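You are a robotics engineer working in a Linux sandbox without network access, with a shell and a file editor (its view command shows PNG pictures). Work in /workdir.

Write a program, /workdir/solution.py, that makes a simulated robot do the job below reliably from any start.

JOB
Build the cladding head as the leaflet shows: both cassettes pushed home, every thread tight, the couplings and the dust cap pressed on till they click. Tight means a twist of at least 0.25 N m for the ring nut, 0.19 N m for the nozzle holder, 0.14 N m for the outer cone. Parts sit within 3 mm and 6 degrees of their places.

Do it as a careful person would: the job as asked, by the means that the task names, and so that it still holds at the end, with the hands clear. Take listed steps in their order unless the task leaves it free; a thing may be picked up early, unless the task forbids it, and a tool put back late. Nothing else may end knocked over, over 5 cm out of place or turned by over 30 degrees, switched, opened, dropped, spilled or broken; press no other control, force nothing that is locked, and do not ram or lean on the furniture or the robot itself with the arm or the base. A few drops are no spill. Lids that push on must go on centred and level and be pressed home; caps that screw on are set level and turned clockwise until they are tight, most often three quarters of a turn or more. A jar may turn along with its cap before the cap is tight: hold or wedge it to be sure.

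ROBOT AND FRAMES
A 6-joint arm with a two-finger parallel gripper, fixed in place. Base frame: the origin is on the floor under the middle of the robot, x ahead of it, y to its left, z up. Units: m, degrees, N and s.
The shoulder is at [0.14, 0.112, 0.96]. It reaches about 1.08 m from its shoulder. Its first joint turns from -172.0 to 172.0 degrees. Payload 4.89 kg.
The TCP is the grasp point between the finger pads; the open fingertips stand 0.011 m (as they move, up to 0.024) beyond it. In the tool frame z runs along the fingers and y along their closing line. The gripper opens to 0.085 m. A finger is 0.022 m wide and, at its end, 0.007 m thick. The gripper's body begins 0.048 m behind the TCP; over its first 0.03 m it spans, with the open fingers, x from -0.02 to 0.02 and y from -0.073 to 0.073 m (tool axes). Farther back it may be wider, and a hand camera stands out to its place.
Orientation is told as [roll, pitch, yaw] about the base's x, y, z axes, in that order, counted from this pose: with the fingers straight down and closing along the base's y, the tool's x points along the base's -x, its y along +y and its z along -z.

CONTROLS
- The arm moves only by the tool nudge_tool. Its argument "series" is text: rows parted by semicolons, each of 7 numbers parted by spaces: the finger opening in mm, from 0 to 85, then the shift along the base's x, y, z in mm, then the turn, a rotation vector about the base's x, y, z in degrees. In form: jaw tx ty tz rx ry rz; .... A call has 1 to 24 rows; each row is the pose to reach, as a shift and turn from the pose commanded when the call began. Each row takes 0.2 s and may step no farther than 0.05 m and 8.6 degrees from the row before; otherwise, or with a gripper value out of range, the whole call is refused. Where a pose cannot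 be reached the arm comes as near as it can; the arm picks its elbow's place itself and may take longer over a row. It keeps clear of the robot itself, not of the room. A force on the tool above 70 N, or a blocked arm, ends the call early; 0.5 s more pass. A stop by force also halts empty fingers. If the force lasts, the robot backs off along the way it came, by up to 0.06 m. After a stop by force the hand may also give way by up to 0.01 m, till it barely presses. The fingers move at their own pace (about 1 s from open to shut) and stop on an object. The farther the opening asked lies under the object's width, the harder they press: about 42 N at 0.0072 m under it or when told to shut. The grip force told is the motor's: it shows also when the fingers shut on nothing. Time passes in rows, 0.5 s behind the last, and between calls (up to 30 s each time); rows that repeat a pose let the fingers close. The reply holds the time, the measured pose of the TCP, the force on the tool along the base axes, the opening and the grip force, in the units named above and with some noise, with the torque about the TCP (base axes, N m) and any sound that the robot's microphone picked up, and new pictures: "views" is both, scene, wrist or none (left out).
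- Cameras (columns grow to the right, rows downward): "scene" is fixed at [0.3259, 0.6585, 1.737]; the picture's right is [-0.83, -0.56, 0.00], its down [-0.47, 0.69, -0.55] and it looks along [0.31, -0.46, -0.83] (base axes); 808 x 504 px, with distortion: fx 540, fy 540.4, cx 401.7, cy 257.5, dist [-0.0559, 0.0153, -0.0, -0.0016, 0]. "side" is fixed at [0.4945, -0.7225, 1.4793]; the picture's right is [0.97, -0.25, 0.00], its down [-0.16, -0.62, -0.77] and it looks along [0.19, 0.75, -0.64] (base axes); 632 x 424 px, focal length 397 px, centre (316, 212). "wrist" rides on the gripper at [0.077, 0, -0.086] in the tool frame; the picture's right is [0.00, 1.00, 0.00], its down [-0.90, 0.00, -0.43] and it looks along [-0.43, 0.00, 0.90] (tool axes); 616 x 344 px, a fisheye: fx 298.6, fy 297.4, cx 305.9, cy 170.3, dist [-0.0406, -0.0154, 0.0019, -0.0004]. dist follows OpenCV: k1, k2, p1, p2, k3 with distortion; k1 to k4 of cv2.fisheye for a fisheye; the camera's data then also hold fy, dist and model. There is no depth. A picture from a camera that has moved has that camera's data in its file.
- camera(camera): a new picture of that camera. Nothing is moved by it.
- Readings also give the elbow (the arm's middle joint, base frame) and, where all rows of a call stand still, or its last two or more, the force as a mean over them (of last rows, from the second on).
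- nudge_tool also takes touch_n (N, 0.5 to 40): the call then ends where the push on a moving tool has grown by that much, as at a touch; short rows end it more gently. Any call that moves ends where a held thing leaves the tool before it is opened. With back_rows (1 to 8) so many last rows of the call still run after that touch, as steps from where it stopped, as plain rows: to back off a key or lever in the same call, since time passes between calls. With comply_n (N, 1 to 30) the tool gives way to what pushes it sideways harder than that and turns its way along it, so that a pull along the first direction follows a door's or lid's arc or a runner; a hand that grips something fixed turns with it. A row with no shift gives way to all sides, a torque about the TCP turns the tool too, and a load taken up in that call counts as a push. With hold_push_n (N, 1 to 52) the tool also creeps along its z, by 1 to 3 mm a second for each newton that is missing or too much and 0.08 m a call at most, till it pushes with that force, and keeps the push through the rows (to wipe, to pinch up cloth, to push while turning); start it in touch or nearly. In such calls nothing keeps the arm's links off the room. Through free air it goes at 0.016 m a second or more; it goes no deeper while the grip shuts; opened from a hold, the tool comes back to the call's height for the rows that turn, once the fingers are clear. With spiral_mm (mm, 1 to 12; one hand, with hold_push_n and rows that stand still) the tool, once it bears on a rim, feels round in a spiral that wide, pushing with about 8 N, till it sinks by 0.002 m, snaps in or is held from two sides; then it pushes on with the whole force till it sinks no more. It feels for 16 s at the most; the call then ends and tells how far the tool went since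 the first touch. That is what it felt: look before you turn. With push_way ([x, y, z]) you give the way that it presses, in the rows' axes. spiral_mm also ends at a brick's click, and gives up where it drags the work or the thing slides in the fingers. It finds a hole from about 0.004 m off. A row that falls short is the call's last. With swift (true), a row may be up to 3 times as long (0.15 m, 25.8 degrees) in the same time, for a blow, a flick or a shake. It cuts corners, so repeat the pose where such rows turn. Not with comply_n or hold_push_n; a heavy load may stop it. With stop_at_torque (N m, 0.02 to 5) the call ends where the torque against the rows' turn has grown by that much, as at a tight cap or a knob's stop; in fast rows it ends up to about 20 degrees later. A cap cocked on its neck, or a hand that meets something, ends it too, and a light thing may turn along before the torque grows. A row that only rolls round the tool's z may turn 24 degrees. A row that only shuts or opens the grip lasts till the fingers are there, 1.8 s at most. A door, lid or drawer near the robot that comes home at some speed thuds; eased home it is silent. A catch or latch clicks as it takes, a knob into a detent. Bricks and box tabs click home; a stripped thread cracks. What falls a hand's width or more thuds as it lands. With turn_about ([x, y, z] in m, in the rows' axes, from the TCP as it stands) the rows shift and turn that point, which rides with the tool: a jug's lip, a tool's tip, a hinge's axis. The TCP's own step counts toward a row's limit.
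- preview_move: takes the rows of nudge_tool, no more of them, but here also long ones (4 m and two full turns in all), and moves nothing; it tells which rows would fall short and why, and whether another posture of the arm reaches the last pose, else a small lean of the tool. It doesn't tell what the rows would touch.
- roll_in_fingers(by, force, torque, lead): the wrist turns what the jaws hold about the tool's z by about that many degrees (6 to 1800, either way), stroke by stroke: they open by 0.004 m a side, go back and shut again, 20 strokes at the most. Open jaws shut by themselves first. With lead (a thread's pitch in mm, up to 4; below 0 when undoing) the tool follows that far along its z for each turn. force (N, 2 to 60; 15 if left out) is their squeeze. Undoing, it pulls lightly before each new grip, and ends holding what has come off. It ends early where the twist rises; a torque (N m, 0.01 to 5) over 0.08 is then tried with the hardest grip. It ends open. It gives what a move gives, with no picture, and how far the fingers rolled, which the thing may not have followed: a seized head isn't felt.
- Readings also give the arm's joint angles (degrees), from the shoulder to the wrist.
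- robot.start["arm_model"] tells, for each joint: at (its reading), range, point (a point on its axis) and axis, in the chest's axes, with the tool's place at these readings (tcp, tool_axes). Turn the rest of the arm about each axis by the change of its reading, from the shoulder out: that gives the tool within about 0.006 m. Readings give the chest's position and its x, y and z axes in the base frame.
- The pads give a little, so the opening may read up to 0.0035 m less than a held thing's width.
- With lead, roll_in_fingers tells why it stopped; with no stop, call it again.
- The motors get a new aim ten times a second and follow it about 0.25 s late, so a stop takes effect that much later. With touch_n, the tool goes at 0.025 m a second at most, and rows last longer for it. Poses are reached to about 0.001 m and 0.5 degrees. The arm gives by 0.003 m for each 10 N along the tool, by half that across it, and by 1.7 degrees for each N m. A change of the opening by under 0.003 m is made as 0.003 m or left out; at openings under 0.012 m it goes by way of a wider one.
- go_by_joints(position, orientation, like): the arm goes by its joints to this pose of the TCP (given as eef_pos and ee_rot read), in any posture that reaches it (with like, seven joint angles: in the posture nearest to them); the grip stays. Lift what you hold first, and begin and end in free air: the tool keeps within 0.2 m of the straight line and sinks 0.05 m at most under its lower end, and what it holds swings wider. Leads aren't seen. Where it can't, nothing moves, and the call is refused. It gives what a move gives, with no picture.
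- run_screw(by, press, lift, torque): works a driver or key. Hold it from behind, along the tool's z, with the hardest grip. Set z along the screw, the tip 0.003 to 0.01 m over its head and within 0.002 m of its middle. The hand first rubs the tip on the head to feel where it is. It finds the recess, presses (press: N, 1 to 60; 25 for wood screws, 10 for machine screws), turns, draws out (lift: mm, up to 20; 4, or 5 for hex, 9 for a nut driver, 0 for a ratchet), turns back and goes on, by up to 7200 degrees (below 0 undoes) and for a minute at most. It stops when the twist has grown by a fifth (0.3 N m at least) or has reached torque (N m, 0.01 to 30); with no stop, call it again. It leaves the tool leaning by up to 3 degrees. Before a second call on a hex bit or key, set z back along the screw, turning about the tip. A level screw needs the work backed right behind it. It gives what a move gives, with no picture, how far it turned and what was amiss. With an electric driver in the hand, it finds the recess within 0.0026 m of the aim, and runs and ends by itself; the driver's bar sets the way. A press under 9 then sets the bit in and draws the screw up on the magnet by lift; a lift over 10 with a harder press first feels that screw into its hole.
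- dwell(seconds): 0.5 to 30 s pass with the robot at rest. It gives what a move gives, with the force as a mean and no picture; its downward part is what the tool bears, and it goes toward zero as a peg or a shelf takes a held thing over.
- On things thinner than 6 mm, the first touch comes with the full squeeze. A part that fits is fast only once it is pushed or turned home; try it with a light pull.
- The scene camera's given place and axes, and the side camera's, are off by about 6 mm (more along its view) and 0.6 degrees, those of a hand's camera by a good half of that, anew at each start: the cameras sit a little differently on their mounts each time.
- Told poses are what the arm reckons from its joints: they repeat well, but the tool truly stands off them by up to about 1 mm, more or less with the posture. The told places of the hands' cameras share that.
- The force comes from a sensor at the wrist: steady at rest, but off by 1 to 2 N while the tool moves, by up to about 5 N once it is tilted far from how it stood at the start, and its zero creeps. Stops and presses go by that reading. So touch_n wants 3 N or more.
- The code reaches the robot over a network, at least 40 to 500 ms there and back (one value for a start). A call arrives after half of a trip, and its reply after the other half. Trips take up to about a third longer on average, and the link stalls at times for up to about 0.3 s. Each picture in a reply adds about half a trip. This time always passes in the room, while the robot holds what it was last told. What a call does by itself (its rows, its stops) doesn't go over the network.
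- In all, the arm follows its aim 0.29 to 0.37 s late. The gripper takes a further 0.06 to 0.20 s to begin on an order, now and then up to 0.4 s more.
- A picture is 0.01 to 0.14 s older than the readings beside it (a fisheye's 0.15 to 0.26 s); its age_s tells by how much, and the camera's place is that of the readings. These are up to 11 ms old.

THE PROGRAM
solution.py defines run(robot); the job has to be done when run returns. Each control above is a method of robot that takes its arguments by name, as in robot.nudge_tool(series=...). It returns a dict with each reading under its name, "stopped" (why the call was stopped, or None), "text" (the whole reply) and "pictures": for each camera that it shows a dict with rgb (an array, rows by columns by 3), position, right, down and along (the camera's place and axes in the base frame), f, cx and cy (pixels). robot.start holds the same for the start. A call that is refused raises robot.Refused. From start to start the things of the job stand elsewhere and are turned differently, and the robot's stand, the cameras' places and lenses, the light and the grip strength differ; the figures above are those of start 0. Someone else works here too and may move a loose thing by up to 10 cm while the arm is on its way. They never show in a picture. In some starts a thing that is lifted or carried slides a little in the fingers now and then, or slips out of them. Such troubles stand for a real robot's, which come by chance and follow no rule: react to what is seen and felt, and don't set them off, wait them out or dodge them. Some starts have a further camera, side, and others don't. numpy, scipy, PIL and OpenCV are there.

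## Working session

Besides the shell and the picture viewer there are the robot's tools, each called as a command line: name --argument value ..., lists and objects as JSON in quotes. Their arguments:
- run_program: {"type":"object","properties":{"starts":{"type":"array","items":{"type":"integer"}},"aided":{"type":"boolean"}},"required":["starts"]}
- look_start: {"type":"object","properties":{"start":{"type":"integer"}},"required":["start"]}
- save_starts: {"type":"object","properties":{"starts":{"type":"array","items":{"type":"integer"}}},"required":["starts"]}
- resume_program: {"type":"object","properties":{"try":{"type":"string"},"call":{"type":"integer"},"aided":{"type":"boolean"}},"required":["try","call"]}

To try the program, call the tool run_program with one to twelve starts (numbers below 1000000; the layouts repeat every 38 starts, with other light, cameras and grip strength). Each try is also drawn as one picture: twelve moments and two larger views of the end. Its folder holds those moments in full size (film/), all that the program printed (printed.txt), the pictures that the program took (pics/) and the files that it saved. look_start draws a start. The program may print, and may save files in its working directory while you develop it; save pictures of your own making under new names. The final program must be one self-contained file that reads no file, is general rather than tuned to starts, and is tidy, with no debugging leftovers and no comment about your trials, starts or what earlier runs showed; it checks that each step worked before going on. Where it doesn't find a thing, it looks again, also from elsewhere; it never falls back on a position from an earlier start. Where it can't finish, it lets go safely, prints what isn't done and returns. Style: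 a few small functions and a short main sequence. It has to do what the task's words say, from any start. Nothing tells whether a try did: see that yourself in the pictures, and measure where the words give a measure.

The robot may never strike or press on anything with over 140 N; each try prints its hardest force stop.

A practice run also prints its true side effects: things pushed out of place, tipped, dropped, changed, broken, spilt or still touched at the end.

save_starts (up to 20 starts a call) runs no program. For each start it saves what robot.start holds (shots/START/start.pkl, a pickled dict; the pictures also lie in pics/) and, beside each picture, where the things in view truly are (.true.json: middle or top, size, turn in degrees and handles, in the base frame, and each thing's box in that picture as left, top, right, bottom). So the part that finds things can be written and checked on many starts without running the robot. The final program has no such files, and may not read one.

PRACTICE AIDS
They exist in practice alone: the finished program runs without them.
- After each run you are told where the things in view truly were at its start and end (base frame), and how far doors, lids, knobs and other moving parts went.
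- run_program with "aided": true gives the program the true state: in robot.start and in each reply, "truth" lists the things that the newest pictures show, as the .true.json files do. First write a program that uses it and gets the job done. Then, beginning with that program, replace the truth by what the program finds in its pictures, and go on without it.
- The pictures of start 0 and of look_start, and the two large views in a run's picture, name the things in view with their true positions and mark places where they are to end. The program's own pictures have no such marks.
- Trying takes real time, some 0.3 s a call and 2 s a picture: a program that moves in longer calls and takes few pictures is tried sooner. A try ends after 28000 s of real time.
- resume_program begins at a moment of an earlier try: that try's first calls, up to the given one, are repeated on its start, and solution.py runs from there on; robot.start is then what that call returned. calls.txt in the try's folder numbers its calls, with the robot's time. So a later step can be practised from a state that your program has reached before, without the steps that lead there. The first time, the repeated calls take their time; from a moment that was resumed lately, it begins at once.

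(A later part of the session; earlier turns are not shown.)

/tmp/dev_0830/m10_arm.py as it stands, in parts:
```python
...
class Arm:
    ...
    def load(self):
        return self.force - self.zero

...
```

run_program --starts '[66,56,68,71,73,74]'

```text
start 66: the program ran to its end; ended at 1650 s after 453 calls; force stops 0; side effects: none; picture: runs/036_start66/film.png
truly, at the start (base frame, m): lens cassette middle [0.9, 0.349, 0.747], turned 131.0 degrees; window cassette middle [0.653, 0.292, 0.747], turned -113.0 degrees; insulator ring middle [0.797, 0.677, 0.745], turned 7.0 degrees; cooling jacket middle [0.66, 0.455, 0.751], turned 20.0 degrees; spacer ring middle [0.744, 0.386, 0.745], turned 35.0 degrees; jet carrier middle [0.944, 0.55, 0.755], turned 11.0 degrees; gas diffuser middle [0.778, 0.563, 0.745], turned 112.0 degrees; inner cone middle [0.822, 0.052, 0.747], turned -57.0 degrees; powder jet middle [0.603, -0.02, 0.764], turned -17.0 degrees; powder jet middle [0.769, 0.066, 0.764], turned 73.0 degrees; powder jet middle [0.93, 0.047, 0.764], turned 56.0 degrees; powder jet middle [0.622, -0.063, 0.764], turned 11.0 degrees; blue coupling middle [0.612, -0.197, 0.748], turned 69.0 degrees; red coupling middle [0.855, -0.284, 0.748], turned -175.0 degrees; green coupling middle [0.925, -0.026, 0.748], turned 29.0 degrees; ring nut middle [0.714, 0.541, 0.747], turned -95.0 degrees
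truly, at the end (base frame, m): lens cassette middle [0.801, 0.2, 0.765], turned -90.0 degrees; window cassette middle [0.801, 0.2, 0.789], turned -90.0 degrees; insulator ring middle [0.825, 0.2, 0.811], turned 51.0 degrees; cooling jacket middle [0.825, 0.201, 0.827], turned -37.0 degrees; spacer ring middle [0.825, 0.201, 0.843], turned 19.0 degrees; jet carrier middle [0.825, 0.2, 0.863], turned 0.0 degrees; gas diffuser middle [0.825, 0.2, 0.877], turned -158.0 degrees; inner cone middle [0.825, 0.2, 0.936], turned 51.0 degrees; powder jet middle [0.86, 0.236, 0.883], turned 43.0 degrees; powder jet middle [0.79, 0.235, 0.883], turned 13.0 degrees; powder jet middle [0.86, 0.166, 0.883], turned 86.0 degrees; powder jet middle [0.79, 0.165, 0.883], turned 71.0 degrees; blue coupling middle [0.805, 0.262, 0.813], turned 100.0 degrees; red coupling middle [0.845, 0.262, 0.813], turned 93.0 degrees; green coupling middle [0.825, 0.138, 0.813], turned -71.0 degrees; ring nut middle [0.825, 0.2, 0.889], turned -149.0 degrees
  trouble at 301: the inner cone was missed
The cladding head is built.
calls 453 clock 1650 real 1306 cpu 98

start 56: the program ran to its end; ended at 1345 s after 378 calls; force stops 0; side effects: none; picture: runs/036_start56/film.png
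truly, at the start (base frame, m): lens cassette middle [0.647, 0.403, 0.747], turned -42.0 degrees; window cassette middle [0.888, 0.278, 0.747], turned 6.0 degrees; insulator ring middle [0.583, 0.649, 0.745], turned 18.0 degrees; cooling jacket middle [0.844, 0.449, 0.751], turned 164.0 degrees; spacer ring middle [0.73, 0.504, 0.745], turned -61.0 degrees; jet carrier middle [0.899, 0.662, 0.755], turned -34.0 degrees; gas diffuser middle [0.809, 0.531, 0.745], turned 39.0 degrees; inner cone middle [0.703, -0.086, 0.758], turned 12.0 degrees; powder jet middle [0.87, -0.111, 0.764], turned -80.0 degrees; powder jet middle [0.648, -0.055, 0.764], turned 3.0 degrees; powder jet middle [0.945, -0.035, 0.764], turned -128.0 degrees; powder jet middle [0.901, -0.179, 0.764], turned -66.0 degrees; blue coupling middle [0.654, 0.297, 0.748], turned -26.0 degrees; red coupling middle [0.681, -0.021, 0.748], turned -43.0 degrees; green coupling middle [0.634, 0.117, 0.748], turned -44.0 degrees; ring nut middle [0.771, 0.433, 0.747], turned 171.0 degrees
truly, at the end (base frame, m): lens cassette middle [0.751, 0.3, 0.765], turned -90.0 degrees; window cassette middle [0.752, 0.3, 0.789], turned -90.0 degrees; insulator ring middle [0.775, 0.3, 0.811], turned 4.0 degrees; cooling jacket middle [0.775, 0.3, 0.827], turned -16.0 degrees; spacer ring middle [0.775, 0.3, 0.843], turned -76.0 degrees; jet carrier middle [0.775, 0.3, 0.863], turned 0.0 degrees; gas diffuser middle [0.775, 0.301, 0.877], turned 24.0 degrees; inner cone middle [0.775, 0.3, 0.936], turned 39.0 degrees; powder jet middle [0.74, 0.335, 0.883], turned -96.0 degrees; powder jet middle [0.81, 0.335, 0.883], turned 64.0 degrees; powder jet middle [0.81, 0.265, 0.883], turned -69.0 degrees; powder jet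 middle [0.74, 0.265, 0.883], turned -8.0 degrees; blue coupling middle [0.755, 0.362, 0.813], turned 74.0 degrees; red coupling middle [0.795, 0.362, 0.812], turned 47.0 degrees; green coupling middle [0.775, 0.238, 0.813], turned -61.0 degrees; ring nut middle [0.775, 0.3, 0.889], turned 70.0 degrees
The cladding head is built.
calls 378 clock 1345 real 1013 cpu 72

start 68: the program ran to its end; ended at 1603 s after 441 calls; force stops 0; side effects: none; picture: runs/036_start68/film.png
truly, at the start (base frame, m): lens cassette middle [0.652, 0.621, 0.747], turned -77.0 degrees; window cassette middle [0.619, -0.009, 0.747], turned 55.0 degrees; insulator ring middle [0.626, 0.534, 0.745], turned -68.0 degrees; cooling jacket middle [0.669, 0.094, 0.751], turned -25.0 degrees; spacer ring middle [0.689, 0.392, 0.745], turned 172.0 degrees; jet carrier middle [0.882, 0.491, 0.755], turned 50.0 degrees; gas diffuser middle [0.784, 0.359, 0.745], turned -90.0 degrees; inner cone middle [0.883, -0.205, 0.758], turned -161.0 degrees; powder jet middle [0.857, -0.198, 0.747], turned 139.0 degrees; powder jet middle [0.67, 0.183, 0.764], turned 175.0 degrees; powder jet middle [0.739, -0.037, 0.764], turned -66.0 degrees; powder jet middle [0.613, -0.264, 0.764], turned -126.0 degrees; blue coupling middle [0.947, -0.087, 0.748], turned -2.0 degrees; red coupling middle [0.815, -0.355, 0.748], turned 68.0 degrees; green coupling middle [0.75, 0.022, 0.748], turned -23.0 degrees; ring nut middle [0.517, 0.297, 0.747], turned -10.0 degrees
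truly, at the end (base frame, m): lens cassette middle [0.752, 0.15, 0.765], turned -90.0 degrees; window cassette middle [0.751, 0.15, 0.789], turned -90.0 degrees; insulator ring middle [0.775, 0.151, 0.811], turned -83.0 degrees; cooling jacket middle [0.775, 0.15, 0.827], turned 65.0 degrees; spacer ring middle [0.775, 0.15, 0.843], turned 157.0 degrees; jet carrier middle [0.775, 0.15, 0.863], turned 0.0 degrees; gas diffuser middle [0.775, 0.151, 0.877], turned -104.0 degrees; inner cone middle [0.775, 0.15, 0.936], turned -123.0 degrees; powder jet middle [0.741, 0.116, 0.883], turned 63.0 degrees; powder jet middle [0.81, 0.116, 0.883], turned 161.0 degrees; powder jet middle [0.81, 0.185, 0.883], turned -7.0 degrees; powder jet middle [0.74, 0.185, 0.883], turned -126.0 degrees; blue coupling middle [0.755, 0.212, 0.813], turned 33.0 degrees; red coupling middle [0.795, 0.212, 0.813], turned 97.0 degrees; green coupling middle [0.775, 0.088, 0.813], turned -7.0 degrees; ring nut middle [0.775, 0.15, 0.889], turned -48.0 degrees
  trouble at 21: the lens cassette did not come along
  trouble at 49: the window cassette was missed
  trouble at 238: the jet carrier slipped out
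  trouble at 272: the ring nut slipped out
The cladding head is built.
calls 441 clock 1603 real 1243 cpu 87

start 71: the program ran to its end; ended at 1475 s after 401 calls; force stops 0; side effects: none; picture: runs/036_start71/film.png
truly, at the start (base frame, m): lens cassette middle [0.531, 0.597, 0.747], turned -48.0 degrees; window cassette middle [0.737, 0.226, 0.747], turned 73.0 degrees; insulator ring middle [0.478, 0.526, 0.745], turned 43.0 degrees; cooling jacket middle [0.484, 0.408, 0.751], turned -73.0 degrees; spacer ring middle [0.413, 0.458, 0.745], turned -159.0 degrees; jet carrier middle [0.325, 0.54, 0.755], turned 88.0 degrees; gas diffuser middle [0.554, 0.36, 0.745], turned -16.0 degrees; inner cone middle [0.795, 0.033, 0.758], turned -22.0 degrees; powder jet middle [0.716, 0.054, 0.764], turned -4.0 degrees; powder jet middle [0.78, 0.071, 0.764], turned 88.0 degrees; powder jet middle [0.795, 0.342, 0.764], turned -64.0 degrees; powder jet middle [0.715, 0.136, 0.764], turned -106.0 degrees; blue coupling middle [0.725, -0.029, 0.748], turned 82.0 degrees; red coupling middle [0.817, 0.112, 0.748], turned -28.0 degrees; green coupling middle [0.858, 0.01, 0.748], turned 169.0 degrees; ring nut middle [0.705, 0.492, 0.747], turned 36.0 degrees
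truly, at the end (base frame, m): lens cassette middle [0.638, 0.355, 0.765], turned -45.0 degrees; window cassette middle [0.638, 0.354, 0.789], turned -45.0 degrees; insulator ring middle [0.654, 0.371, 0.811], turned 13.0 degrees; cooling jacket middle [0.654, 0.371, 0.827], turned -88.0 degrees; spacer ring middle [0.654, 0.371, 0.843], turned 171.0 degrees; jet carrier middle [0.654, 0.371, 0.863], turned 45.0 degrees; gas diffuser middle [0.655, 0.371, 0.877], turned -46.0 degrees; powder jet middle [0.605, 0.372, 0.883], turned -5.0 degrees; powder jet middle [0.654, 0.323, 0.883], turned 147.0 degrees; powder jet middle [0.703, 0.371, 0.883], turned -80.0 degrees; powder jet middle [0.655, 0.42, 0.883], turned -15.0 degrees; blue coupling middle [0.596, 0.401, 0.813], turned 136.0 degrees; red coupling middle [0.624, 0.429, 0.813], turned 146.0 degrees; green coupling middle [0.698, 0.327, 0.813], turned -45.0 degrees; ring nut middle [0.654, 0.371, 0.889], turned 8.0 degrees; nozzle holder middle [0.654, 0.371, 0.912], turned -83.0 degrees
  trouble at 306: the powder jet slipped out
The cladding head is built.
calls 401 clock 1475 real 1074 cpu 77

start 73: the program ran to its end; ended at 1417 s after 370 calls; force stops 0; side effects: none; picture: runs/036_start73/film.png
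truly, at the start (base frame, m): lens cassette middle [0.829, 0.309, 0.747], turned 135.0 degrees; window cassette middle [0.575, 0.293, 0.747], turned 66.0 degrees; insulator ring middle [0.529, 0.44, 0.745], turned -117.0 degrees; cooling jacket middle [0.66, 0.516, 0.751], turned 115.0 degrees; spacer ring middle [0.724, 0.412, 0.745], turned -148.0 degrees; jet carrier middle [0.629, 0.682, 0.755], turned -133.0 degrees; gas diffuser middle [0.813, 0.398, 0.745], turned 125.0 degrees; inner cone middle [0.632, 0.133, 0.758], turned -114.0 degrees; powder jet middle [0.556, 0.144, 0.764], turned 88.0 degrees; powder jet middle [0.802, 0.104, 0.764], turned 104.0 degrees; powder jet middle [0.743, 0.051, 0.764], turned 9.0 degrees; powder jet middle [0.578, 0.047, 0.764], turned 132.0 degrees; blue coupling middle [0.896, -0.02, 0.748], turned -106.0 degrees; red coupling middle [0.839, -0.027, 0.748], turned 129.0 degrees; green coupling middle [0.826, 0.043, 0.748], turned -160.0 degrees; ring nut middle [0.613, 0.103, 0.747], turned -171.0 degrees
truly, at the end (base frame, m): lens cassette middle [0.701, 0.25, 0.765], turned -90.0 degrees; window cassette middle [0.701, 0.25, 0.789], turned -90.0 degrees; insulator ring middle [0.725, 0.251, 0.811], turned -162.0 degrees; cooling jacket middle [0.725, 0.25, 0.827], turned 127.0 degrees; spacer ring middle [0.725, 0.25, 0.843], turned -148.0 degrees; jet carrier middle [0.725, 0.25, 0.863], turned 180.0 degrees; gas diffuser middle [0.725, 0.25, 0.877], turned 125.0 degrees; powder jet middle [0.76, 0.215, 0.883], turned 42.0 degrees; powder jet middle [0.69, 0.285, 0.883], turned 58.0 degrees; powder jet middle [0.76, 0.285, 0.883], turned 55.0 degrees; powder jet middle [0.691, 0.216, 0.883], turned -170.0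 degrees; blue coupling middle [0.705, 0.313, 0.813], turned 80.0 degrees; red coupling middle [0.745, 0.312, 0.813], turned 157.0 degrees; green coupling middle [0.725, 0.188, 0.813], turned -46.0 degrees; ring nut middle [0.725, 0.25, 0.889], turned 170.0 degrees; nozzle holder middle [0.725, 0.25, 0.912], turned 45.0 degrees
The cladding head is built.
calls 370 clock 1417 real 1101 cpu 70

start 74: the program ran to its end; ended at 1398 s after 382 calls; force stops 0; side effects: none; picture: runs/036_start74/film.png
truly, at the start (base frame, m): lens cassette middle [0.845, 0.293, 0.747], turned -121.0 degrees; window cassette middle [0.867, -0.023, 0.747], turned 177.0 degrees; insulator ring middle [0.524, 0.506, 0.745], turned -142.0 degrees; cooling jacket middle [0.886, 0.57, 0.751], turned 76.0 degrees; spacer ring middle [0.641, 0.396, 0.745], turned -150.0 degrees; jet carrier middle [0.646, 0.586, 0.755], turned 113.0 degrees; gas diffuser middle [0.775, 0.481, 0.745], turned -50.0 degrees; inner cone middle [0.636, -0.082, 0.758], turned 47.0 degrees; powder jet middle [0.564, -0.067, 0.764], turned -55.0 degrees; powder jet middle [0.87, 0.208, 0.764], turned 26.0 degrees; powder jet middle [0.807, -0.067, 0.747], turned -87.0 degrees; powder jet middle [0.626, -0.017, 0.764], turned 117.0 degrees; blue coupling middle [0.8, -0.002, 0.748], turned 47.0 degrees; red coupling middle [0.59, 0.038, 0.748], turned 158.0 degrees; green coupling middle [0.79, 0.151, 0.75], turned -40.0 degrees; ring nut middle [0.571, 0.398, 0.747], turned -177.0 degrees
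truly, at the end (base frame, m): lens cassette middle [0.702, 0.25, 0.765], turned -90.0 degrees; window cassette middle [0.701, 0.25, 0.789], turned -90.0 degrees; insulator ring middle [0.725, 0.25, 0.811], turned 173.0 degrees; cooling jacket middle [0.725, 0.25, 0.827], turned -128.0 degrees; spacer ring middle [0.725, 0.25, 0.843], turned -166.0 degrees; jet carrier middle [0.725, 0.25, 0.863], turned 90.0 degrees; gas diffuser middle [0.725, 0.25, 0.877], turned -65.0 degrees; inner cone middle [0.725, 0.25, 0.936], turned 77.0 degrees; powder jet middle [0.69, 0.285, 0.883], turned -71.0 degrees; powder jet middle [0.759, 0.284, 0.883], turned 72.0 degrees; powder jet middle [0.691, 0.215, 0.883], turned -100.0 degrees; powder jet middle [0.76, 0.215, 0.883], turned 72.0 degrees; blue coupling middle [0.705, 0.312, 0.813], turned 11.0 degrees; red coupling middle [0.745, 0.312, 0.813], turned 165.0 degrees; green coupling middle [0.725, 0.188, 0.813], turned -52.0 degrees; ring nut middle [0.725, 0.25, 0.889], turned 150.0 degrees
The cladding head is built.
calls 382 clock 1397 real 1047 cpu 70
```

```bash
cd /workdir; cat runs/035_start66/pics/001_wrist.json | tr -d ' \n' | cut -c1-600; echo; ls runs/035_start66/pics | wc -l; python3 - <<'E'
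import json,glob,re,numpy as np
calls=[l.split() for l in open('runs/035_start66/calls.txt')]
t={int(c[0]):float(c[1]) for c in calls}
print([ (int(c[0]),c[3][:4]) for c in calls if c[3]!='nudge_tool'])
out=[]
for f in sorted(glob.glob('runs/035_start66/pics/*_wrist.json')):
    j=json.load(open(f)); n=int(re.findall(r'(\d+)_wrist',f)[0])
    p=np.array(j['position']); r,d,a=(np.array(j[k]) for k in ('right','down','along'))
    z=-.43*d+.9*a; x=-.9*d-.43*a
    tcp=(p-.077*x+.086*z)*1000
    out.append('%d:(%d %d %d)'%(n,*tcp))
print(' '.join(out))
E
```

```text
{"position":[0.4878,0.0012,1.2589],"right":[0.0001,1.0,-0.0005],"down":[0.7945,0.0003,0.6073],"along":[0.6073,-0.0005,-0.7945],"f":298.6,"cx":305.9,"cy":170.3,"fy":297.4,"dist":[-0.0406,-0.0154,0.0019,-0.0004],"model":"fisheye","age_s":0.202}

224
[(271, 'roll'), (273, 'roll'), (275, 'roll'), (277, 'roll'), (279, 'roll'), (359, 'roll'), (361, 'roll'), (363, 'roll'), (436, 'roll'), (438, 'roll'), (440, 'roll')]
0:(464 -314 1187) 1:(580 1 1190) 2:(621 -195 992) 4:(625 69 992) 5:(629 339 993) 7:(633 603 992) 8:(830 527 962) 10:(861 -199 992) 12:(836 215 955) 14:(814 219 954) 15:(802 200 955) 17:(813 183 955) 18:(834 185 955) 20:(714 180 815) 28:(761 -383 816) 34:(760 -384 815) 37:(896 346 815) 46:(639 -330 816) 51:(639 -330 816) 54:(607 -360 817) 62:(688 201 786) 74:(688 201 787) 75:(620 306 816) 84:(690 201 809) 95:(690 201 810) 96:(858 -283 820) 105:(634 312 820) 109:(635 313 820) 112:(632 300 816) 120:(840 282 865) 131:(840 281 871) 147:(607 -210 817) 155:(805 282 863) 166:(806 281 870) 180:(912 -32 817) 188:(831 119 864) 195:(829 121 870) 211:(797 673 815) 219:(827 197 950) 236:(827 198 953) 251:(826 197 955) 252:(665 454 815) 259:(828 197 949) 265:(828 197 948) 266:(744 386 814) 272:(825 200 948) 277:(825 201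 948) 278:(935 549 825) 285:(816 201 960) 290:(816 201 961) 291:(778 567 816) 298:(822 201 950) 302:(822 200 951) 304:(715 541 814) 311:(825 200 949) 328:(825 201 946) 329:(760 -383 817) 337:(825 201 961) 358:(826 200 965) 374:(826 201 967) 392:(826 199 964) 395:(636 316 825) 399:(636 316 829) 400:(636 316 817) 406:(826 201 960) 418:(825 201 964) 419:(824 52 816) 425:(802 99 925) 426:(771 49 925) 427:(809 1 925) 428:(821 38 816) 435:(680 -190 816) 440:(680 -189 814) 441:(665 -184 822) 448:(826 201 981) 453:(825 201 990) 455:(864 56 826) 462:(666 -195 826) 466:(667 -196 826) 468:(658 -179 817) 475:(671 -196 813) 479:(671 -195 813) 480:(662 -186 816) 487:(825 200 998) 498:(825 201 993) 499:(599 -18 833) 506:(844 220 946) 511:(844 220 946) 513:(861 235 973) 514:(863 257 970) 515:(851 256 970) 516:(929 53 832) 522:(844 181 947) 526:(844 182 947) 527:(851 146 970) 528:(874 149 970) 529:(874 149 969) 531:(626 -63 833) 539:(689 50 925) 540:(655 2 924) 542:(689 -47 924) 543:(774 67 832) 549:(807 220 946) 553:(806 220 947) 554:(689 34 817) 561:(803 159 951) 567:(803 158 948) 568:(623 26 816) 575:(826 201 1005) 582:(827 200 1012)
```

View /workdir/runs/035_start66/film.png

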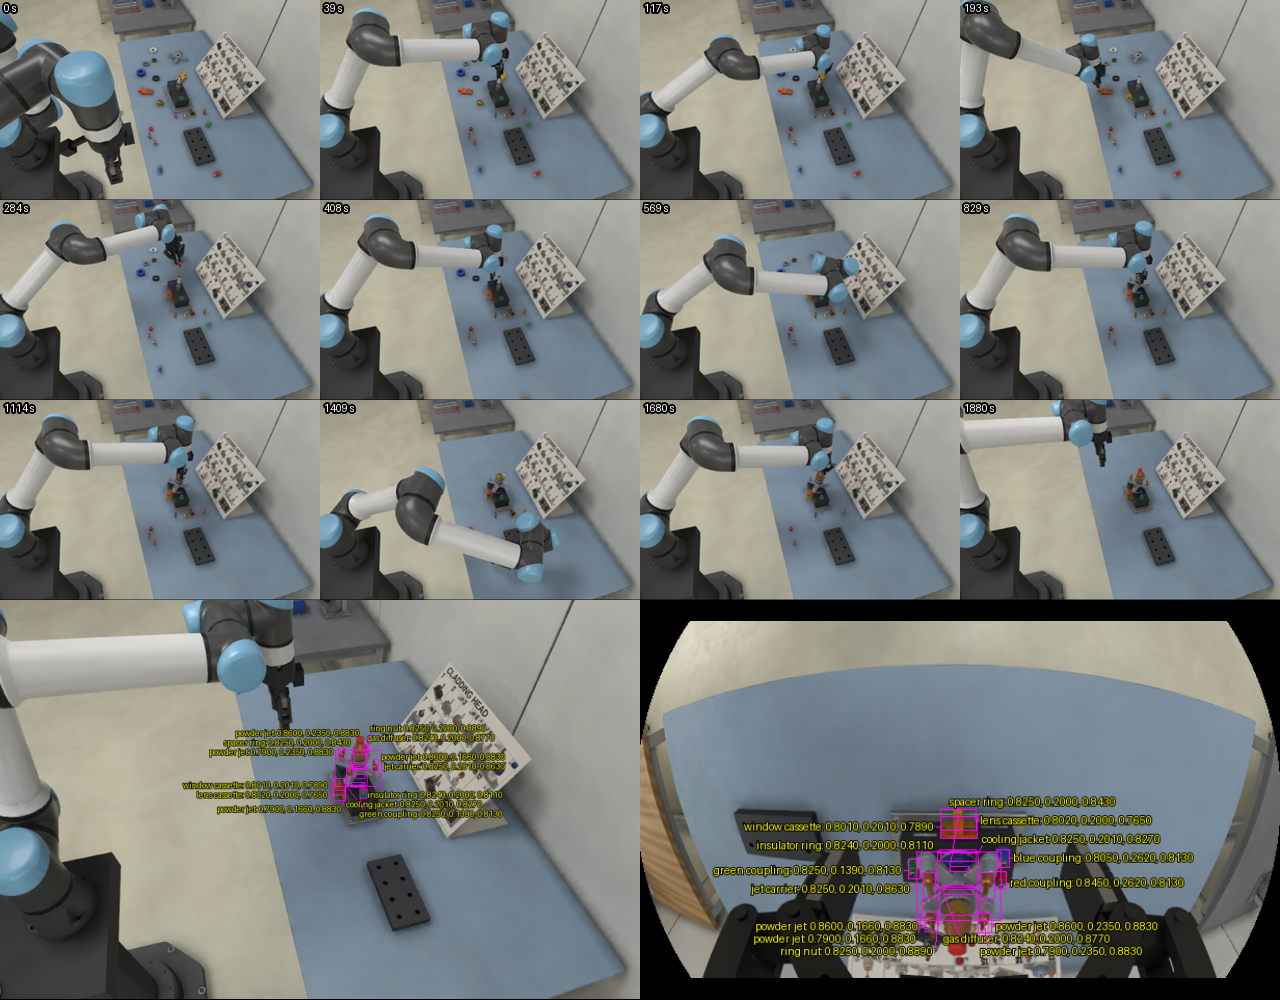

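```bash
cd /workdir; python3 - <<'E'
calls=[l.split() for l in open('runs/035_start66/calls.txt')]
t=[0]+[float(c[1]) for c in calls]
for a,b in ((100,232),(280,362)):
    print(' '.join('%d:%.1f'%(n,t[n]-t[n-1]) for n in range(a,b)));print()
E
grep -h "hardest press" runs/03[346]_*/trace.txt | grep -o "hardest press[^|]*" | sed 's/[^0-9. ]//g' | awk '{print $1}' | sort -n | tail -8; grep -h "hardest press" runs/03[346]_*/trace.txt | head -2 | cut -c1-400
```

```text
100:17.4 101:1.2 102:1.3 103:1.6 104:2.2 105:4.9 106:1.5 107:2.4 108:1.3 109:1.2 110:1.2 111:1.3 112:1.2 113:1.2 114:1.2 115:1.2 116:1.2 117:1.6 118:6.8 119:1.4 120:2.1 121:2.2 122:1.8 123:1.2 124:1.4 125:5.7 126:2.4 127:2.0 128:1.8 129:1.4 130:17.4 131:1.3 132:1.2 133:1.2 134:1.4 135:2.2 136:6.0 137:1.5 138:2.3 139:1.2 140:1.2 141:1.3 142:1.2 143:1.2 144:1.2 145:1.2 146:1.2 147:1.6 148:5.9 149:1.9 150:2.2 151:1.8 152:1.4 153:1.4 154:5.7 155:2.1 156:1.9 157:2.0 158:1.3 159:10.6 160:1.4 161:2.2 162:6.1 163:1.2 164:1.4 165:2.3 166:1.2 167:1.2 168:1.3 169:1.2 170:1.2 171:1.2 172:1.2 173:1.2 174:1.6 175:7.6 176:2.8 177:1.9 178:2.4 179:1.8 180:1.4 181:1.4 182:5.8 183:1.6 184:1.8 185:5.6 186:1.9 187:1.3 188:5.7 189:1.3 190:12.1 191:1.2 192:1.3 193:6.3 194:1.2 195:1.2 196:6.1 197:1.2 198:4.8 199:1.6 200:1.7 201:5.7 202:1.9 203:1.3 204:17.4 205:1.4 206:1.2 207:5.0 208:1.2 209:5.6 210:1.2 211:1.6 212:3.5 213:7.0 214:2.0 215:2.2 216:1.8 217:1.2 218:1.4 219:5.7 220:1.0 221:1.7 222:5.7 223:1.7 224:1.4 225:3.2 226:7.0 227:1.8 228:2.4 229:1.8 230:1.4 231:1.5

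280:1.6 281:1.4 282:2.3 283:7.0 284:1.9 285:2.2 286:1.9 287:1.2 288:1.4 289:5.7 290:2.0 291:1.9 292:1.6 293:1.2 294:17.4 295:1.2 296:1.2 297:1.4 298:17.4 299:1.2 300:1.2 301:1.2 302:1.4 303:17.4 304:1.2 305:1.2 306:1.4 307:13.3 308:1.2 309:1.9 310:1.6 311:2.0 312:1.4 313:2.5 314:1.2 315:1.5 316:17.4 317:1.2 318:1.3 319:5.8 320:1.3 321:7.8 322:1.3 323:5.6 324:2.1 325:1.6 326:1.9 327:1.8 328:1.4 329:17.4 330:1.2 331:1.2 332:1.5 333:4.8 334:1.2 335:1.5 336:17.4 337:1.2 338:1.4 339:4.8 340:1.2 341:2.1 342:1.7 343:1.9 344:1.6 345:3.8 346:1.7 347:3.5 348:1.4 349:2.4 350:3.1 351:2.1 352:2.2 353:1.8 354:1.2 355:1.4 356:5.3 357:2.0 358:2.2 359:54.2 360:1.5 361:38.8
```

```bash
cd /workdir; cat > solution.py <<'E'
def run(robot):
    print(robot.start.get("text"), robot.start.get("stopped"))
E
```

```text
(no output)
```

resume_program --try "035_start66" --call 220

```text
start 66: the program ran to its end; ended at 633 s after 0 calls; force stops 0; side effects: ch jacket is still touched; picture: runs/037_start66/film.png
truly, at the start (base frame, m): lens cassette middle [0.9, 0.349, 0.747], turned 131.0 degrees; window cassette middle [0.653, 0.292, 0.747], turned -113.0 degrees; insulator ring middle [0.797, 0.677, 0.745], turned 7.0 degrees; cooling jacket middle [0.66, 0.455, 0.751], turned 20.0 degrees; spacer ring middle [0.744, 0.386, 0.745], turned 35.0 degrees; jet carrier middle [0.944, 0.55, 0.755], turned 11.0 degrees; gas diffuser middle [0.778, 0.563, 0.745], turned 112.0 degrees; inner cone middle [0.822, 0.052, 0.747], turned -57.0 degrees; powder jet middle [0.603, -0.02, 0.764], turned -17.0 degrees; powder jet middle [0.769, 0.066, 0.764], turned 73.0 degrees; powder jet middle [0.93, 0.047, 0.764], turned 56.0 degrees; powder jet middle [0.622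, -0.063, 0.764], turned 11.0 degrees; blue coupling middle [0.612, -0.197, 0.748], turned 69.0 degrees; red coupling middle [0.855, -0.284, 0.748], turned -175.0 degrees; green coupling middle [0.925, -0.026, 0.748], turned 29.0 degrees; ring nut middle [0.714, 0.541, 0.747], turned -95.0 degrees
truly, at the end (base frame, m): lens cassette middle [0.802, 0.2, 0.765], turned -90.0 degrees; window cassette middle [0.801, 0.201, 0.789], turned -90.0 degrees; insulator ring middle [0.824, 0.2, 0.811], turned 53.0 degrees; cooling jacket middle [0.825, 0.201, 0.935], turned -26.0 degrees; spacer ring middle [0.744, 0.386, 0.745], turned 35.0 degrees; jet carrier middle [0.944, 0.55, 0.755], turned 11.0 degrees; gas diffuser middle [0.778, 0.563, 0.745], turned 112.0 degrees; inner cone middle [0.822, 0.052, 0.747], turned -57.0 degrees; powder jet middle [0.603, -0.02, 0.764], turned -17.0 degrees; powder jet middle [0.769, 0.066, 0.764], turned 73.0 degrees; powder jet middle [0.93, 0.047, 0.764], turned 56.0 degrees; powder jet middle [0.622, -0.063, 0.764], turned 11.0 degrees; blue coupling middle [0.805, 0.262, 0.813], turned 101.0 degrees; red coupling middle [0.845, 0.262, 0.813], turned 94.0 degrees; green coupling middle [0.825, 0.139, 0.813], turned -74.0 degrees; ring nut middle [0.714, 0.541, 0.747], turned -95.0 degrees
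clock: 632.4
eef_pos: [0.8276, 0.1972, 0.949]
ee_rot: [-0.5, 34.8, -60.3]
wrist_force: [-0.2, 1.2, -1.7]
wrist_torque: [-0.13, -0.02, 0.01]
finger_gap: 0.0557
finger_force: 40.2
joint angles: [-3.8, 54.6, 0.0, 38.7, 71.8, 61.9, 50.9]
elbow: [0.406, -0.016, 1.2061]
joints allow a turn about the tool's z of: [120.0, -220.0]
chest position: [0.0001, -0.0001, 0.96]
chest axes: [[1.0, 0.0, 0.0], [0.0, 1.0, 0.0], [0.0, 0.0, 1.0]] None
```

resume_program --try "035_start66" --call 345

```text
start 66: the program ran to its end; ended at 1182 s after 0 calls; force stops 0; side effects: ch holder is still touched; picture: runs/038_start66/film.png
truly, at the start (base frame, m): lens cassette middle [0.9, 0.349, 0.747], turned 131.0 degrees; window cassette middle [0.653, 0.292, 0.747], turned -113.0 degrees; insulator ring middle [0.797, 0.677, 0.745], turned 7.0 degrees; cooling jacket middle [0.66, 0.455, 0.751], turned 20.0 degrees; spacer ring middle [0.744, 0.386, 0.745], turned 35.0 degrees; jet carrier middle [0.944, 0.55, 0.755], turned 11.0 degrees; gas diffuser middle [0.778, 0.563, 0.745], turned 112.0 degrees; inner cone middle [0.822, 0.052, 0.747], turned -57.0 degrees; powder jet middle [0.603, -0.02, 0.764], turned -17.0 degrees; powder jet middle [0.769, 0.066, 0.764], turned 73.0 degrees; powder jet middle [0.93, 0.047, 0.764], turned 56.0 degrees; powder jet middle [0.622, -0.063, 0.764], turned 11.0 degrees; blue coupling middle [0.612, -0.197, 0.748], turned 69.0 degrees; red coupling middle [0.855, -0.284, 0.748], turned -175.0 degrees; green coupling middle [0.925, -0.026, 0.748], turned 29.0 degrees; ring nut middle [0.714, 0.541, 0.747], turned -95.0 degrees
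truly, at the end (base frame, m): lens cassette middle [0.802, 0.2, 0.765], turned -90.0 degrees; window cassette middle [0.801, 0.201, 0.789], turned -90.0 degrees; insulator ring middle [0.824, 0.2, 0.811], turned 53.0 degrees; cooling jacket middle [0.825, 0.201, 0.827], turned -25.0 degrees; spacer ring middle [0.825, 0.2, 0.843], turned 19.0 degrees; jet carrier middle [0.825, 0.201, 0.863], turned 0.0 degrees; gas diffuser middle [0.824, 0.2, 0.877], turned -158.0 degrees; inner cone middle [0.822, 0.052, 0.747], turned -57.0 degrees; powder jet middle [0.603, -0.02, 0.764], turned -17.0 degrees; powder jet middle [0.769, 0.066, 0.764], turned 73.0 degrees; powder jet middle [0.93, 0.047, 0.764], turned 56.0 degrees; powder jet middle [0.622, -0.063, 0.764], turned 11.0 degrees; blue coupling middle [0.805, 0.262, 0.813], turned 101.0 degrees; red coupling middle [0.845, 0.262, 0.813], turned 94.0 degrees; green coupling middle [0.825, 0.139, 0.813], turned -74.0 degrees; ring nut middle [0.825, 0.2, 0.889], turned -149.0 degrees
clock: 1182.1
eef_pos: [0.6376, 0.3176, 0.8395]
ee_rot: [-0.7, -4.8, 35.7]
wrist_force: [0.1, 1.2, -2.7]
mean force: [0.78, 1.21, -2.91]
wrist_torque: [-0.15, 0.0, -0.03]
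finger_gap: 0.0336
finger_force: 41.1
joint angles: [16.7, 31.6, 0.0, 98.0, 134.4, 89.1, -18.9]
elbow: [0.2709, 0.0711, 1.3218]
joints allow a turn about the tool's z of: [190.0, -150.0]
chest position: [0.0001, -0.0001, 0.96]
chest axes: [[1.0, 0.0, 0.0], [0.0, 1.0, 0.0], [0.0, 0.0, 1.0]] None
```

```bash
cd /workdir; python3 - <<'E'
import cv2,numpy as np
ims=[]
for n in (219,236,251,337,358,374,392,395,406):
    im=cv2.imread(f'runs/035_start66/pics/{n:03d}_wrist.png')[110:344,190:430]
    im=cv2.resize(im,None,fx=1.7,fy=1.7,interpolation=cv2.INTER_CUBIC); cv2.putText(im,str(n),(5,20),0,.7,(0,255,255),2); ims.append(im)
cv2.imwrite('v/a.png',np.vstack([np.hstack(ims[i:i+3]) for i in (0,3,6)]))
E
```

```text
(no output)
```

View /workdir/v/a.png

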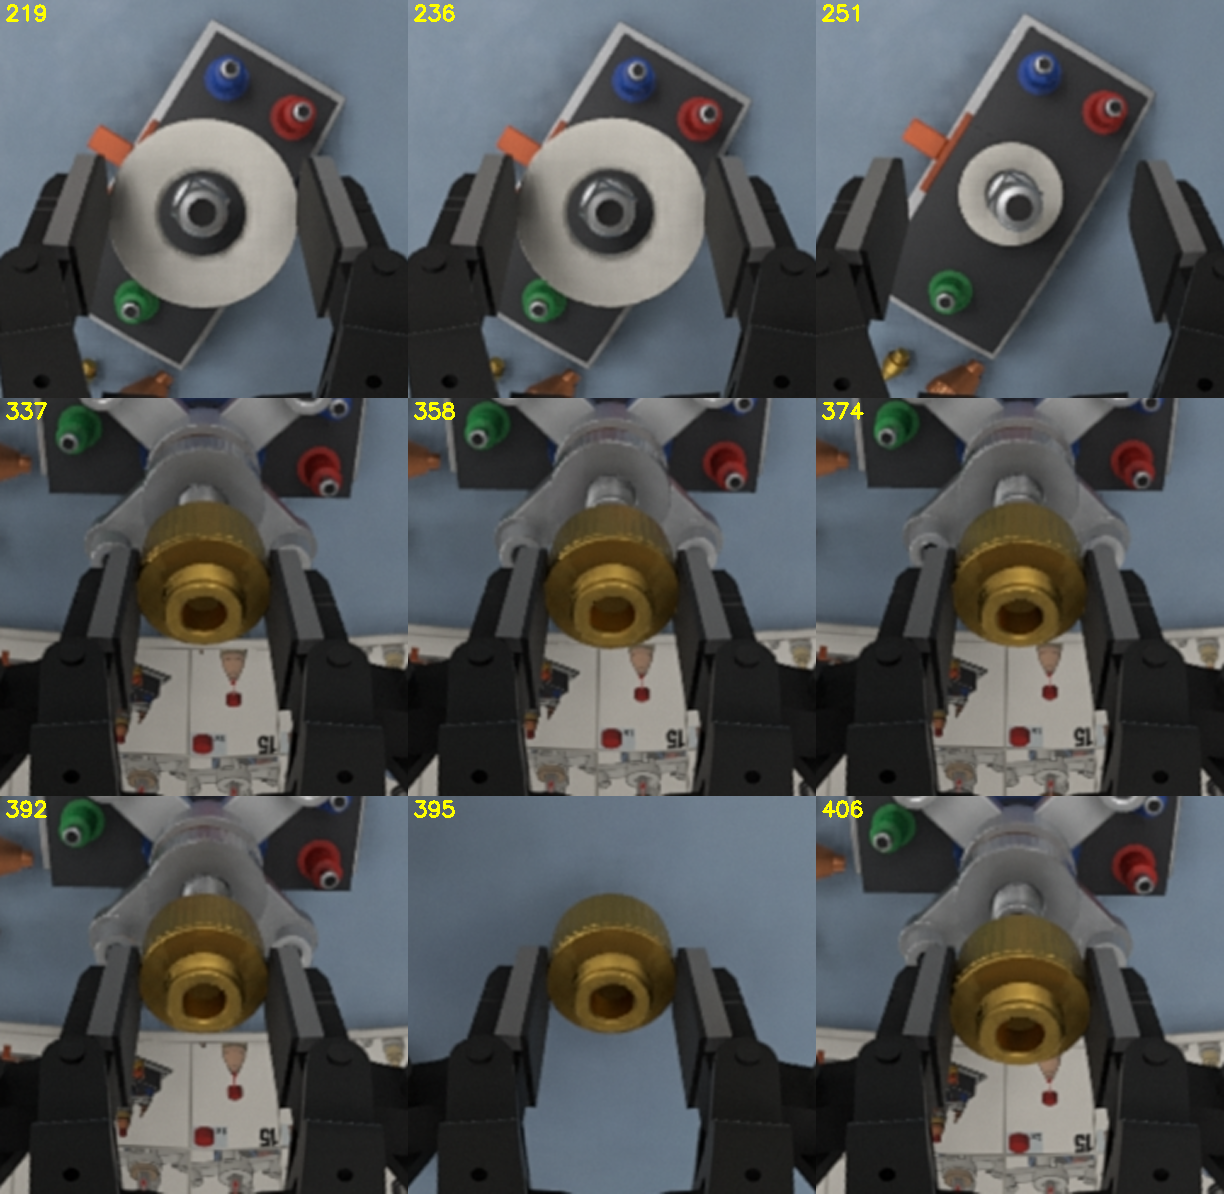

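resume_program --try "035_start66" --call 524

```text
start 66: the program ran to its end; ended at 1755 s after 0 calls; force stops 0; side effects: none; picture: runs/039_start66/film.png
truly, at the start (base frame, m): lens cassette middle [0.9, 0.349, 0.747], turned 131.0 degrees; window cassette middle [0.653, 0.292, 0.747], turned -113.0 degrees; insulator ring middle [0.797, 0.677, 0.745], turned 7.0 degrees; cooling jacket middle [0.66, 0.455, 0.751], turned 20.0 degrees; spacer ring middle [0.744, 0.386, 0.745], turned 35.0 degrees; jet carrier middle [0.944, 0.55, 0.755], turned 11.0 degrees; gas diffuser middle [0.778, 0.563, 0.745], turned 112.0 degrees; inner cone middle [0.822, 0.052, 0.747], turned -57.0 degrees; powder jet middle [0.603, -0.02, 0.764], turned -17.0 degrees; powder jet middle [0.769, 0.066, 0.764], turned 73.0 degrees; powder jet middle [0.93, 0.047, 0.764], turned 56.0 degrees; powder jet middle [0.622, -0.063, 0.764], turned 11.0 degrees; blue coupling middle [0.612, -0.197, 0.748], turned 69.0 degrees; red coupling middle [0.855, -0.284, 0.748], turned -175.0 degrees; green coupling middle [0.925, -0.026, 0.748], turned 29.0 degrees; ring nut middle [0.714, 0.541, 0.747], turned -95.0 degrees
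truly, at the end (base frame, m): lens cassette middle [0.802, 0.2, 0.765], turned -90.0 degrees; window cassette middle [0.801, 0.201, 0.789], turned -90.0 degrees; insulator ring middle [0.824, 0.2, 0.811], turned 53.0 degrees; cooling jacket middle [0.825, 0.201, 0.827], turned -25.0 degrees; spacer ring middle [0.825, 0.2, 0.843], turned 19.0 degrees; jet carrier middle [0.825, 0.201, 0.863], turned 0.0 degrees; gas diffuser middle [0.824, 0.2, 0.877], turned -158.0 degrees; inner cone middle [0.822, 0.052, 0.747], turned -57.0 degrees; powder jet middle [0.859, 0.235, 0.883], turned 56.0 degrees; powder jet middle [0.769, 0.066, 0.764], turned 73.0 degrees; powder jet middle [0.93, 0.047, 0.764], turned 56.0 degrees; powder jet middle [0.622, -0.063, 0.764], turned 11.0 degrees; blue coupling middle [0.805, 0.262, 0.813], turned 101.0 degrees; red coupling middle [0.845, 0.262, 0.813], turned 94.0 degrees; green coupling middle [0.825, 0.139, 0.813], turned -74.0 degrees; ring nut middle [0.825, 0.2, 0.889], turned -149.0 degrees
clock: 1754.4
eef_pos: [0.8924, 0.0725, 1.0068]
ee_rot: [38.9, -10.7, -59.6]
wrist_force: [1.7, 1.4, -3.0]
mean force: [1.73, 1.29, -3.03]
wrist_torque: [-0.08, -0.06, -0.1]
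finger_gap: 0.0269
finger_force: 0.1
joint angles: [-9.1, 34.7, 0.0, 82.3, 154.0, 73.2, 52.3]
elbow: [0.2999, -0.0309, 1.3098]
joints allow a turn about the tool's z of: [120.0, -220.0]
chest position: [0.0001, -0.0001, 0.96]
chest axes: [[1.0, 0.0, 0.0], [0.0, 1.0, 0.0], [0.0, 0.0, 1.0]] None
```

```bash
cd /workdir; python3 - <<'E'
calls=[l.split() for l in open('runs/035_start66/calls.txt')]
t=[0]+[float(c[1]) for c in calls]
for a,b in ((12,100),(232,280),(362,526)):
    print(' '.join('%d:%.1f'%(n,t[n]-t[n-1]) for n in range(a,b)));print()
E
grep -l "force" runs/0[2-3]*/trace.txt | wc -l; grep -h -i "above 70\|by force\|force limit\|blocked" runs/0[1-3]*/trace.txt | cut -c1-260 | head
```

```text
12:3.8 13:36.3 14:1.9 15:2.2 16:1.8 17:1.4 18:1.4 19:5.7 20:2.0 21:3.7 22:1.4 23:2.4 24:10.6 25:1.2 26:2.1 27:2.2 28:1.8 29:1.4 30:1.5 31:5.7 32:2.2 33:1.9 34:3.7 35:1.4 36:2.4 37:7.1 38:2.2 39:1.9 40:2.4 41:1.8 42:1.2 43:1.5 44:5.7 45:1.4 46:1.7 47:5.5 48:1.2 49:1.2 50:1.2 51:1.2 52:1.2 53:1.2 54:1.7 55:2.7 56:4.5 57:1.9 58:2.4 59:1.6 60:1.4 61:1.6 62:5.6 63:1.4 64:1.8 65:5.4 66:1.2 67:1.3 68:1.2 69:1.2 70:1.2 71:1.2 72:1.4 73:2.8 74:6.9 75:2.1 76:2.2 77:1.8 78:1.2 79:1.4 80:5.7 81:2.0 82:2.0 83:3.6 84:1.5 85:2.4 86:7.0 87:2.6 88:2.1 89:2.2 90:1.6 91:1.2 92:1.4 93:5.8 94:1.9 95:1.9 96:1.7 97:1.3 98:2.7 99:1.3

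232:4.6 233:1.8 234:6.0 235:2.0 236:3.0 237:6.1 238:1.9 239:2.2 240:2.2 241:1.5 242:1.4 243:5.7 244:2.2 245:1.8 246:5.5 247:1.6 248:2.8 249:8.1 250:1.8 251:2.3 252:1.8 253:1.2 254:1.4 255:5.6 256:1.7 257:1.8 258:4.2 259:1.4 260:2.4 261:6.0 262:1.8 263:2.3 264:1.8 265:1.4 266:1.4 267:5.7 268:1.1 269:1.8 270:3.1 271:54.8 272:1.7 273:54.5 274:1.6 275:54.3 276:1.6 277:14.0 278:2.0 279:13.3

362:1.6 363:12.9 364:1.6 365:1.5 366:2.2 367:5.9 368:2.1 369:2.2 370:1.8 371:2.8 372:1.8 373:3.9 374:4.0 375:4.1 376:7.1 377:1.9 378:2.4 379:1.8 380:1.3 381:1.4 382:5.6 383:1.5 384:1.9 385:4.0 386:1.4 387:2.4 388:5.8 389:2.0 390:2.4 391:1.8 392:1.4 393:1.4 394:5.7 395:1.6 396:2.0 397:1.8 398:2.0 399:1.5 400:2.2 401:6.7 402:1.4 403:2.1 404:2.2 405:1.6 406:1.4 407:1.4 408:5.6 409:1.4 410:2.0 411:3.7 412:1.4 413:2.4 414:4.2 415:1.9 416:2.4 417:1.8 418:1.5 419:1.4 420:5.6 421:1.4 422:2.0 423:3.6 424:1.4 425:2.4 426:4.6 427:2.0 428:2.2 429:1.9 430:1.4 431:1.4 432:5.8 433:2.2 434:1.8 435:4.3 436:54.3 437:1.6 438:38.7 439:1.7 440:12.8 441:1.6 442:1.5 443:2.3 444:5.7 445:2.1 446:2.2 447:1.8 448:1.3 449:1.4 450:5.7 451:1.4 452:2.2 453:3.1 454:1.4 455:2.2 456:6.1 457:3.2 458:3.9 459:2.8 460:5.2 461:2.0 462:2.3 463:1.6 464:1.2 465:1.4 466:5.7 467:2.2 468:2.8 469:1.7 470:2.2 471:6.1 472:3.6 473:1.8 474:7.6 475:1.0 476:2.1 477:2.4 478:1.8 479:1.2 480:1.4 481:2.3 482:1.4 483:4.2 484:4.0 485:4.1 486:6.1 487:1.9 488:2.4 489:1.8 490:1.2 491:1.5 492:5.5 493:2.1 494:2.9 495:1.6 496:2.4 497:6.1 498:2.1 499:2.2 500:1.8 501:1.4 502:1.4 503:5.8 504:2.0 505:2.2 506:2.3 507:1.6 508:1.2 509:2.0 510:2.3 511:5.5 512:2.0 513:2.4 514:1.7 515:1.2 516:1.4 517:5.7 518:1.0 519:2.0 520:1.7 521:1.3 522:6.7 523:1.6 524:2.2 525:3.9

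56
      ![61] nudge hold_push_n=9 spiral_mm=3.5 p [ 701.8 -253.8  830. ] gap 16.0/0.00 g 33 F [-3.5 -1.4  3.1] the tool went since the first touch: [-0.0001, 0.0002, -0.0032] | the forearm leant on something, up to 82 N | hardest press of base, trunk or arm so f
      ![63] nudge touch_n=4 p [ 701.8 -253.9  831.1] gap 16.0/0.00 g 34 F [-2.7 -0.9  3.6] the forearm leant on something, up to 82 N | hardest press of base, trunk or arm so far: 82 N | stopped in row 3: the arm was blocked (forearm on something outside); the
      ![64] nudge hold_push_n=9 spiral_mm=3.5 p [ 701.7 -253.7  834.1] gap 16.0/0.00 g 33 F [-2.5 -2.3  3.5] the forearm leant on something, up to 103 N | hardest press of base, trunk or arm so far: 102 N | stopped in row 4: the arm was blocked (forearm on som
      ![66] nudge touch_n=4 p [ 702.8 -254.1  836.8] gap 16.0/0.00 g 34 F [ 0.3 -3.3  2.2] the forearm leant on something, up to 78 N | hardest press of base, trunk or arm so far: 102 N | stopped in row 4: the arm was blocked (forearm on something outside); th
      ![67] nudge hold_push_n=9 spiral_mm=3.5 p [ 705.  -253.3  851. ] gap 16.0/0.00 g 33 F [ 0.4 -3.6  2.3] the forearm leant on something, up to 79 N | hardest press of base, trunk or arm so far: 102 N | stopped in row 4: the arm was blocked (forearm on some
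      ![68] nudge touch_n=4 p [ 708.6 -250.5  851.6] gap 16.0/0.00 g 34 F [ 0.4 -3.6  2.5] the forearm leant on something, up to 80 N | hardest press of base, trunk or arm so far: 102 N | stopped in row 11: the arm was blocked (forearm on something outside); t
      ![69] nudge hold_push_n=9 spiral_mm=3.5 p [ 712.9 -247.4  855.2] gap 16.0/0.00 g 34 F [ 0.3 -3.1  2.6] the forearm leant on something, up to 101 N | hardest press of base, trunk or arm so far: 102 N | stopped in row 4: the arm was blocked (forearm on som
      ![75] nudge hold_push_n=9 spiral_mm=3.5 p [ 702.6 -253.7  830. ] gap 16.0/0.00 g 34 F [-3.2 -1.3  1.5] the tool went since the first touch: [-0.0002, 0.0003, -0.003] | the forearm leant on something, up to 75 N | hardest press of base, trunk or arm so fa
      ![80] nudge touch_n=4 p [ 702.3 -253.7  831.3] gap 16.0/0.00 g 34 F [-2.9 -1.1  3.4] the forearm leant on something, up to 80 N | hardest press of base, trunk or arm so far: 102 N | stopped in row 4: the arm was blocked (forearm on something outside); th
      ![81] nudge hold_push_n=9 spiral_mm=3.5 p [ 702.1 -253.6  833.1] gap 16.0/0.00 g 34 F [-2.3 -1.6  3.8] the forearm leant on something, up to 76 N | hardest press of base, trunk or arm so far: 102 N | stopped in row 4: the arm was blocked (forearm on some
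```

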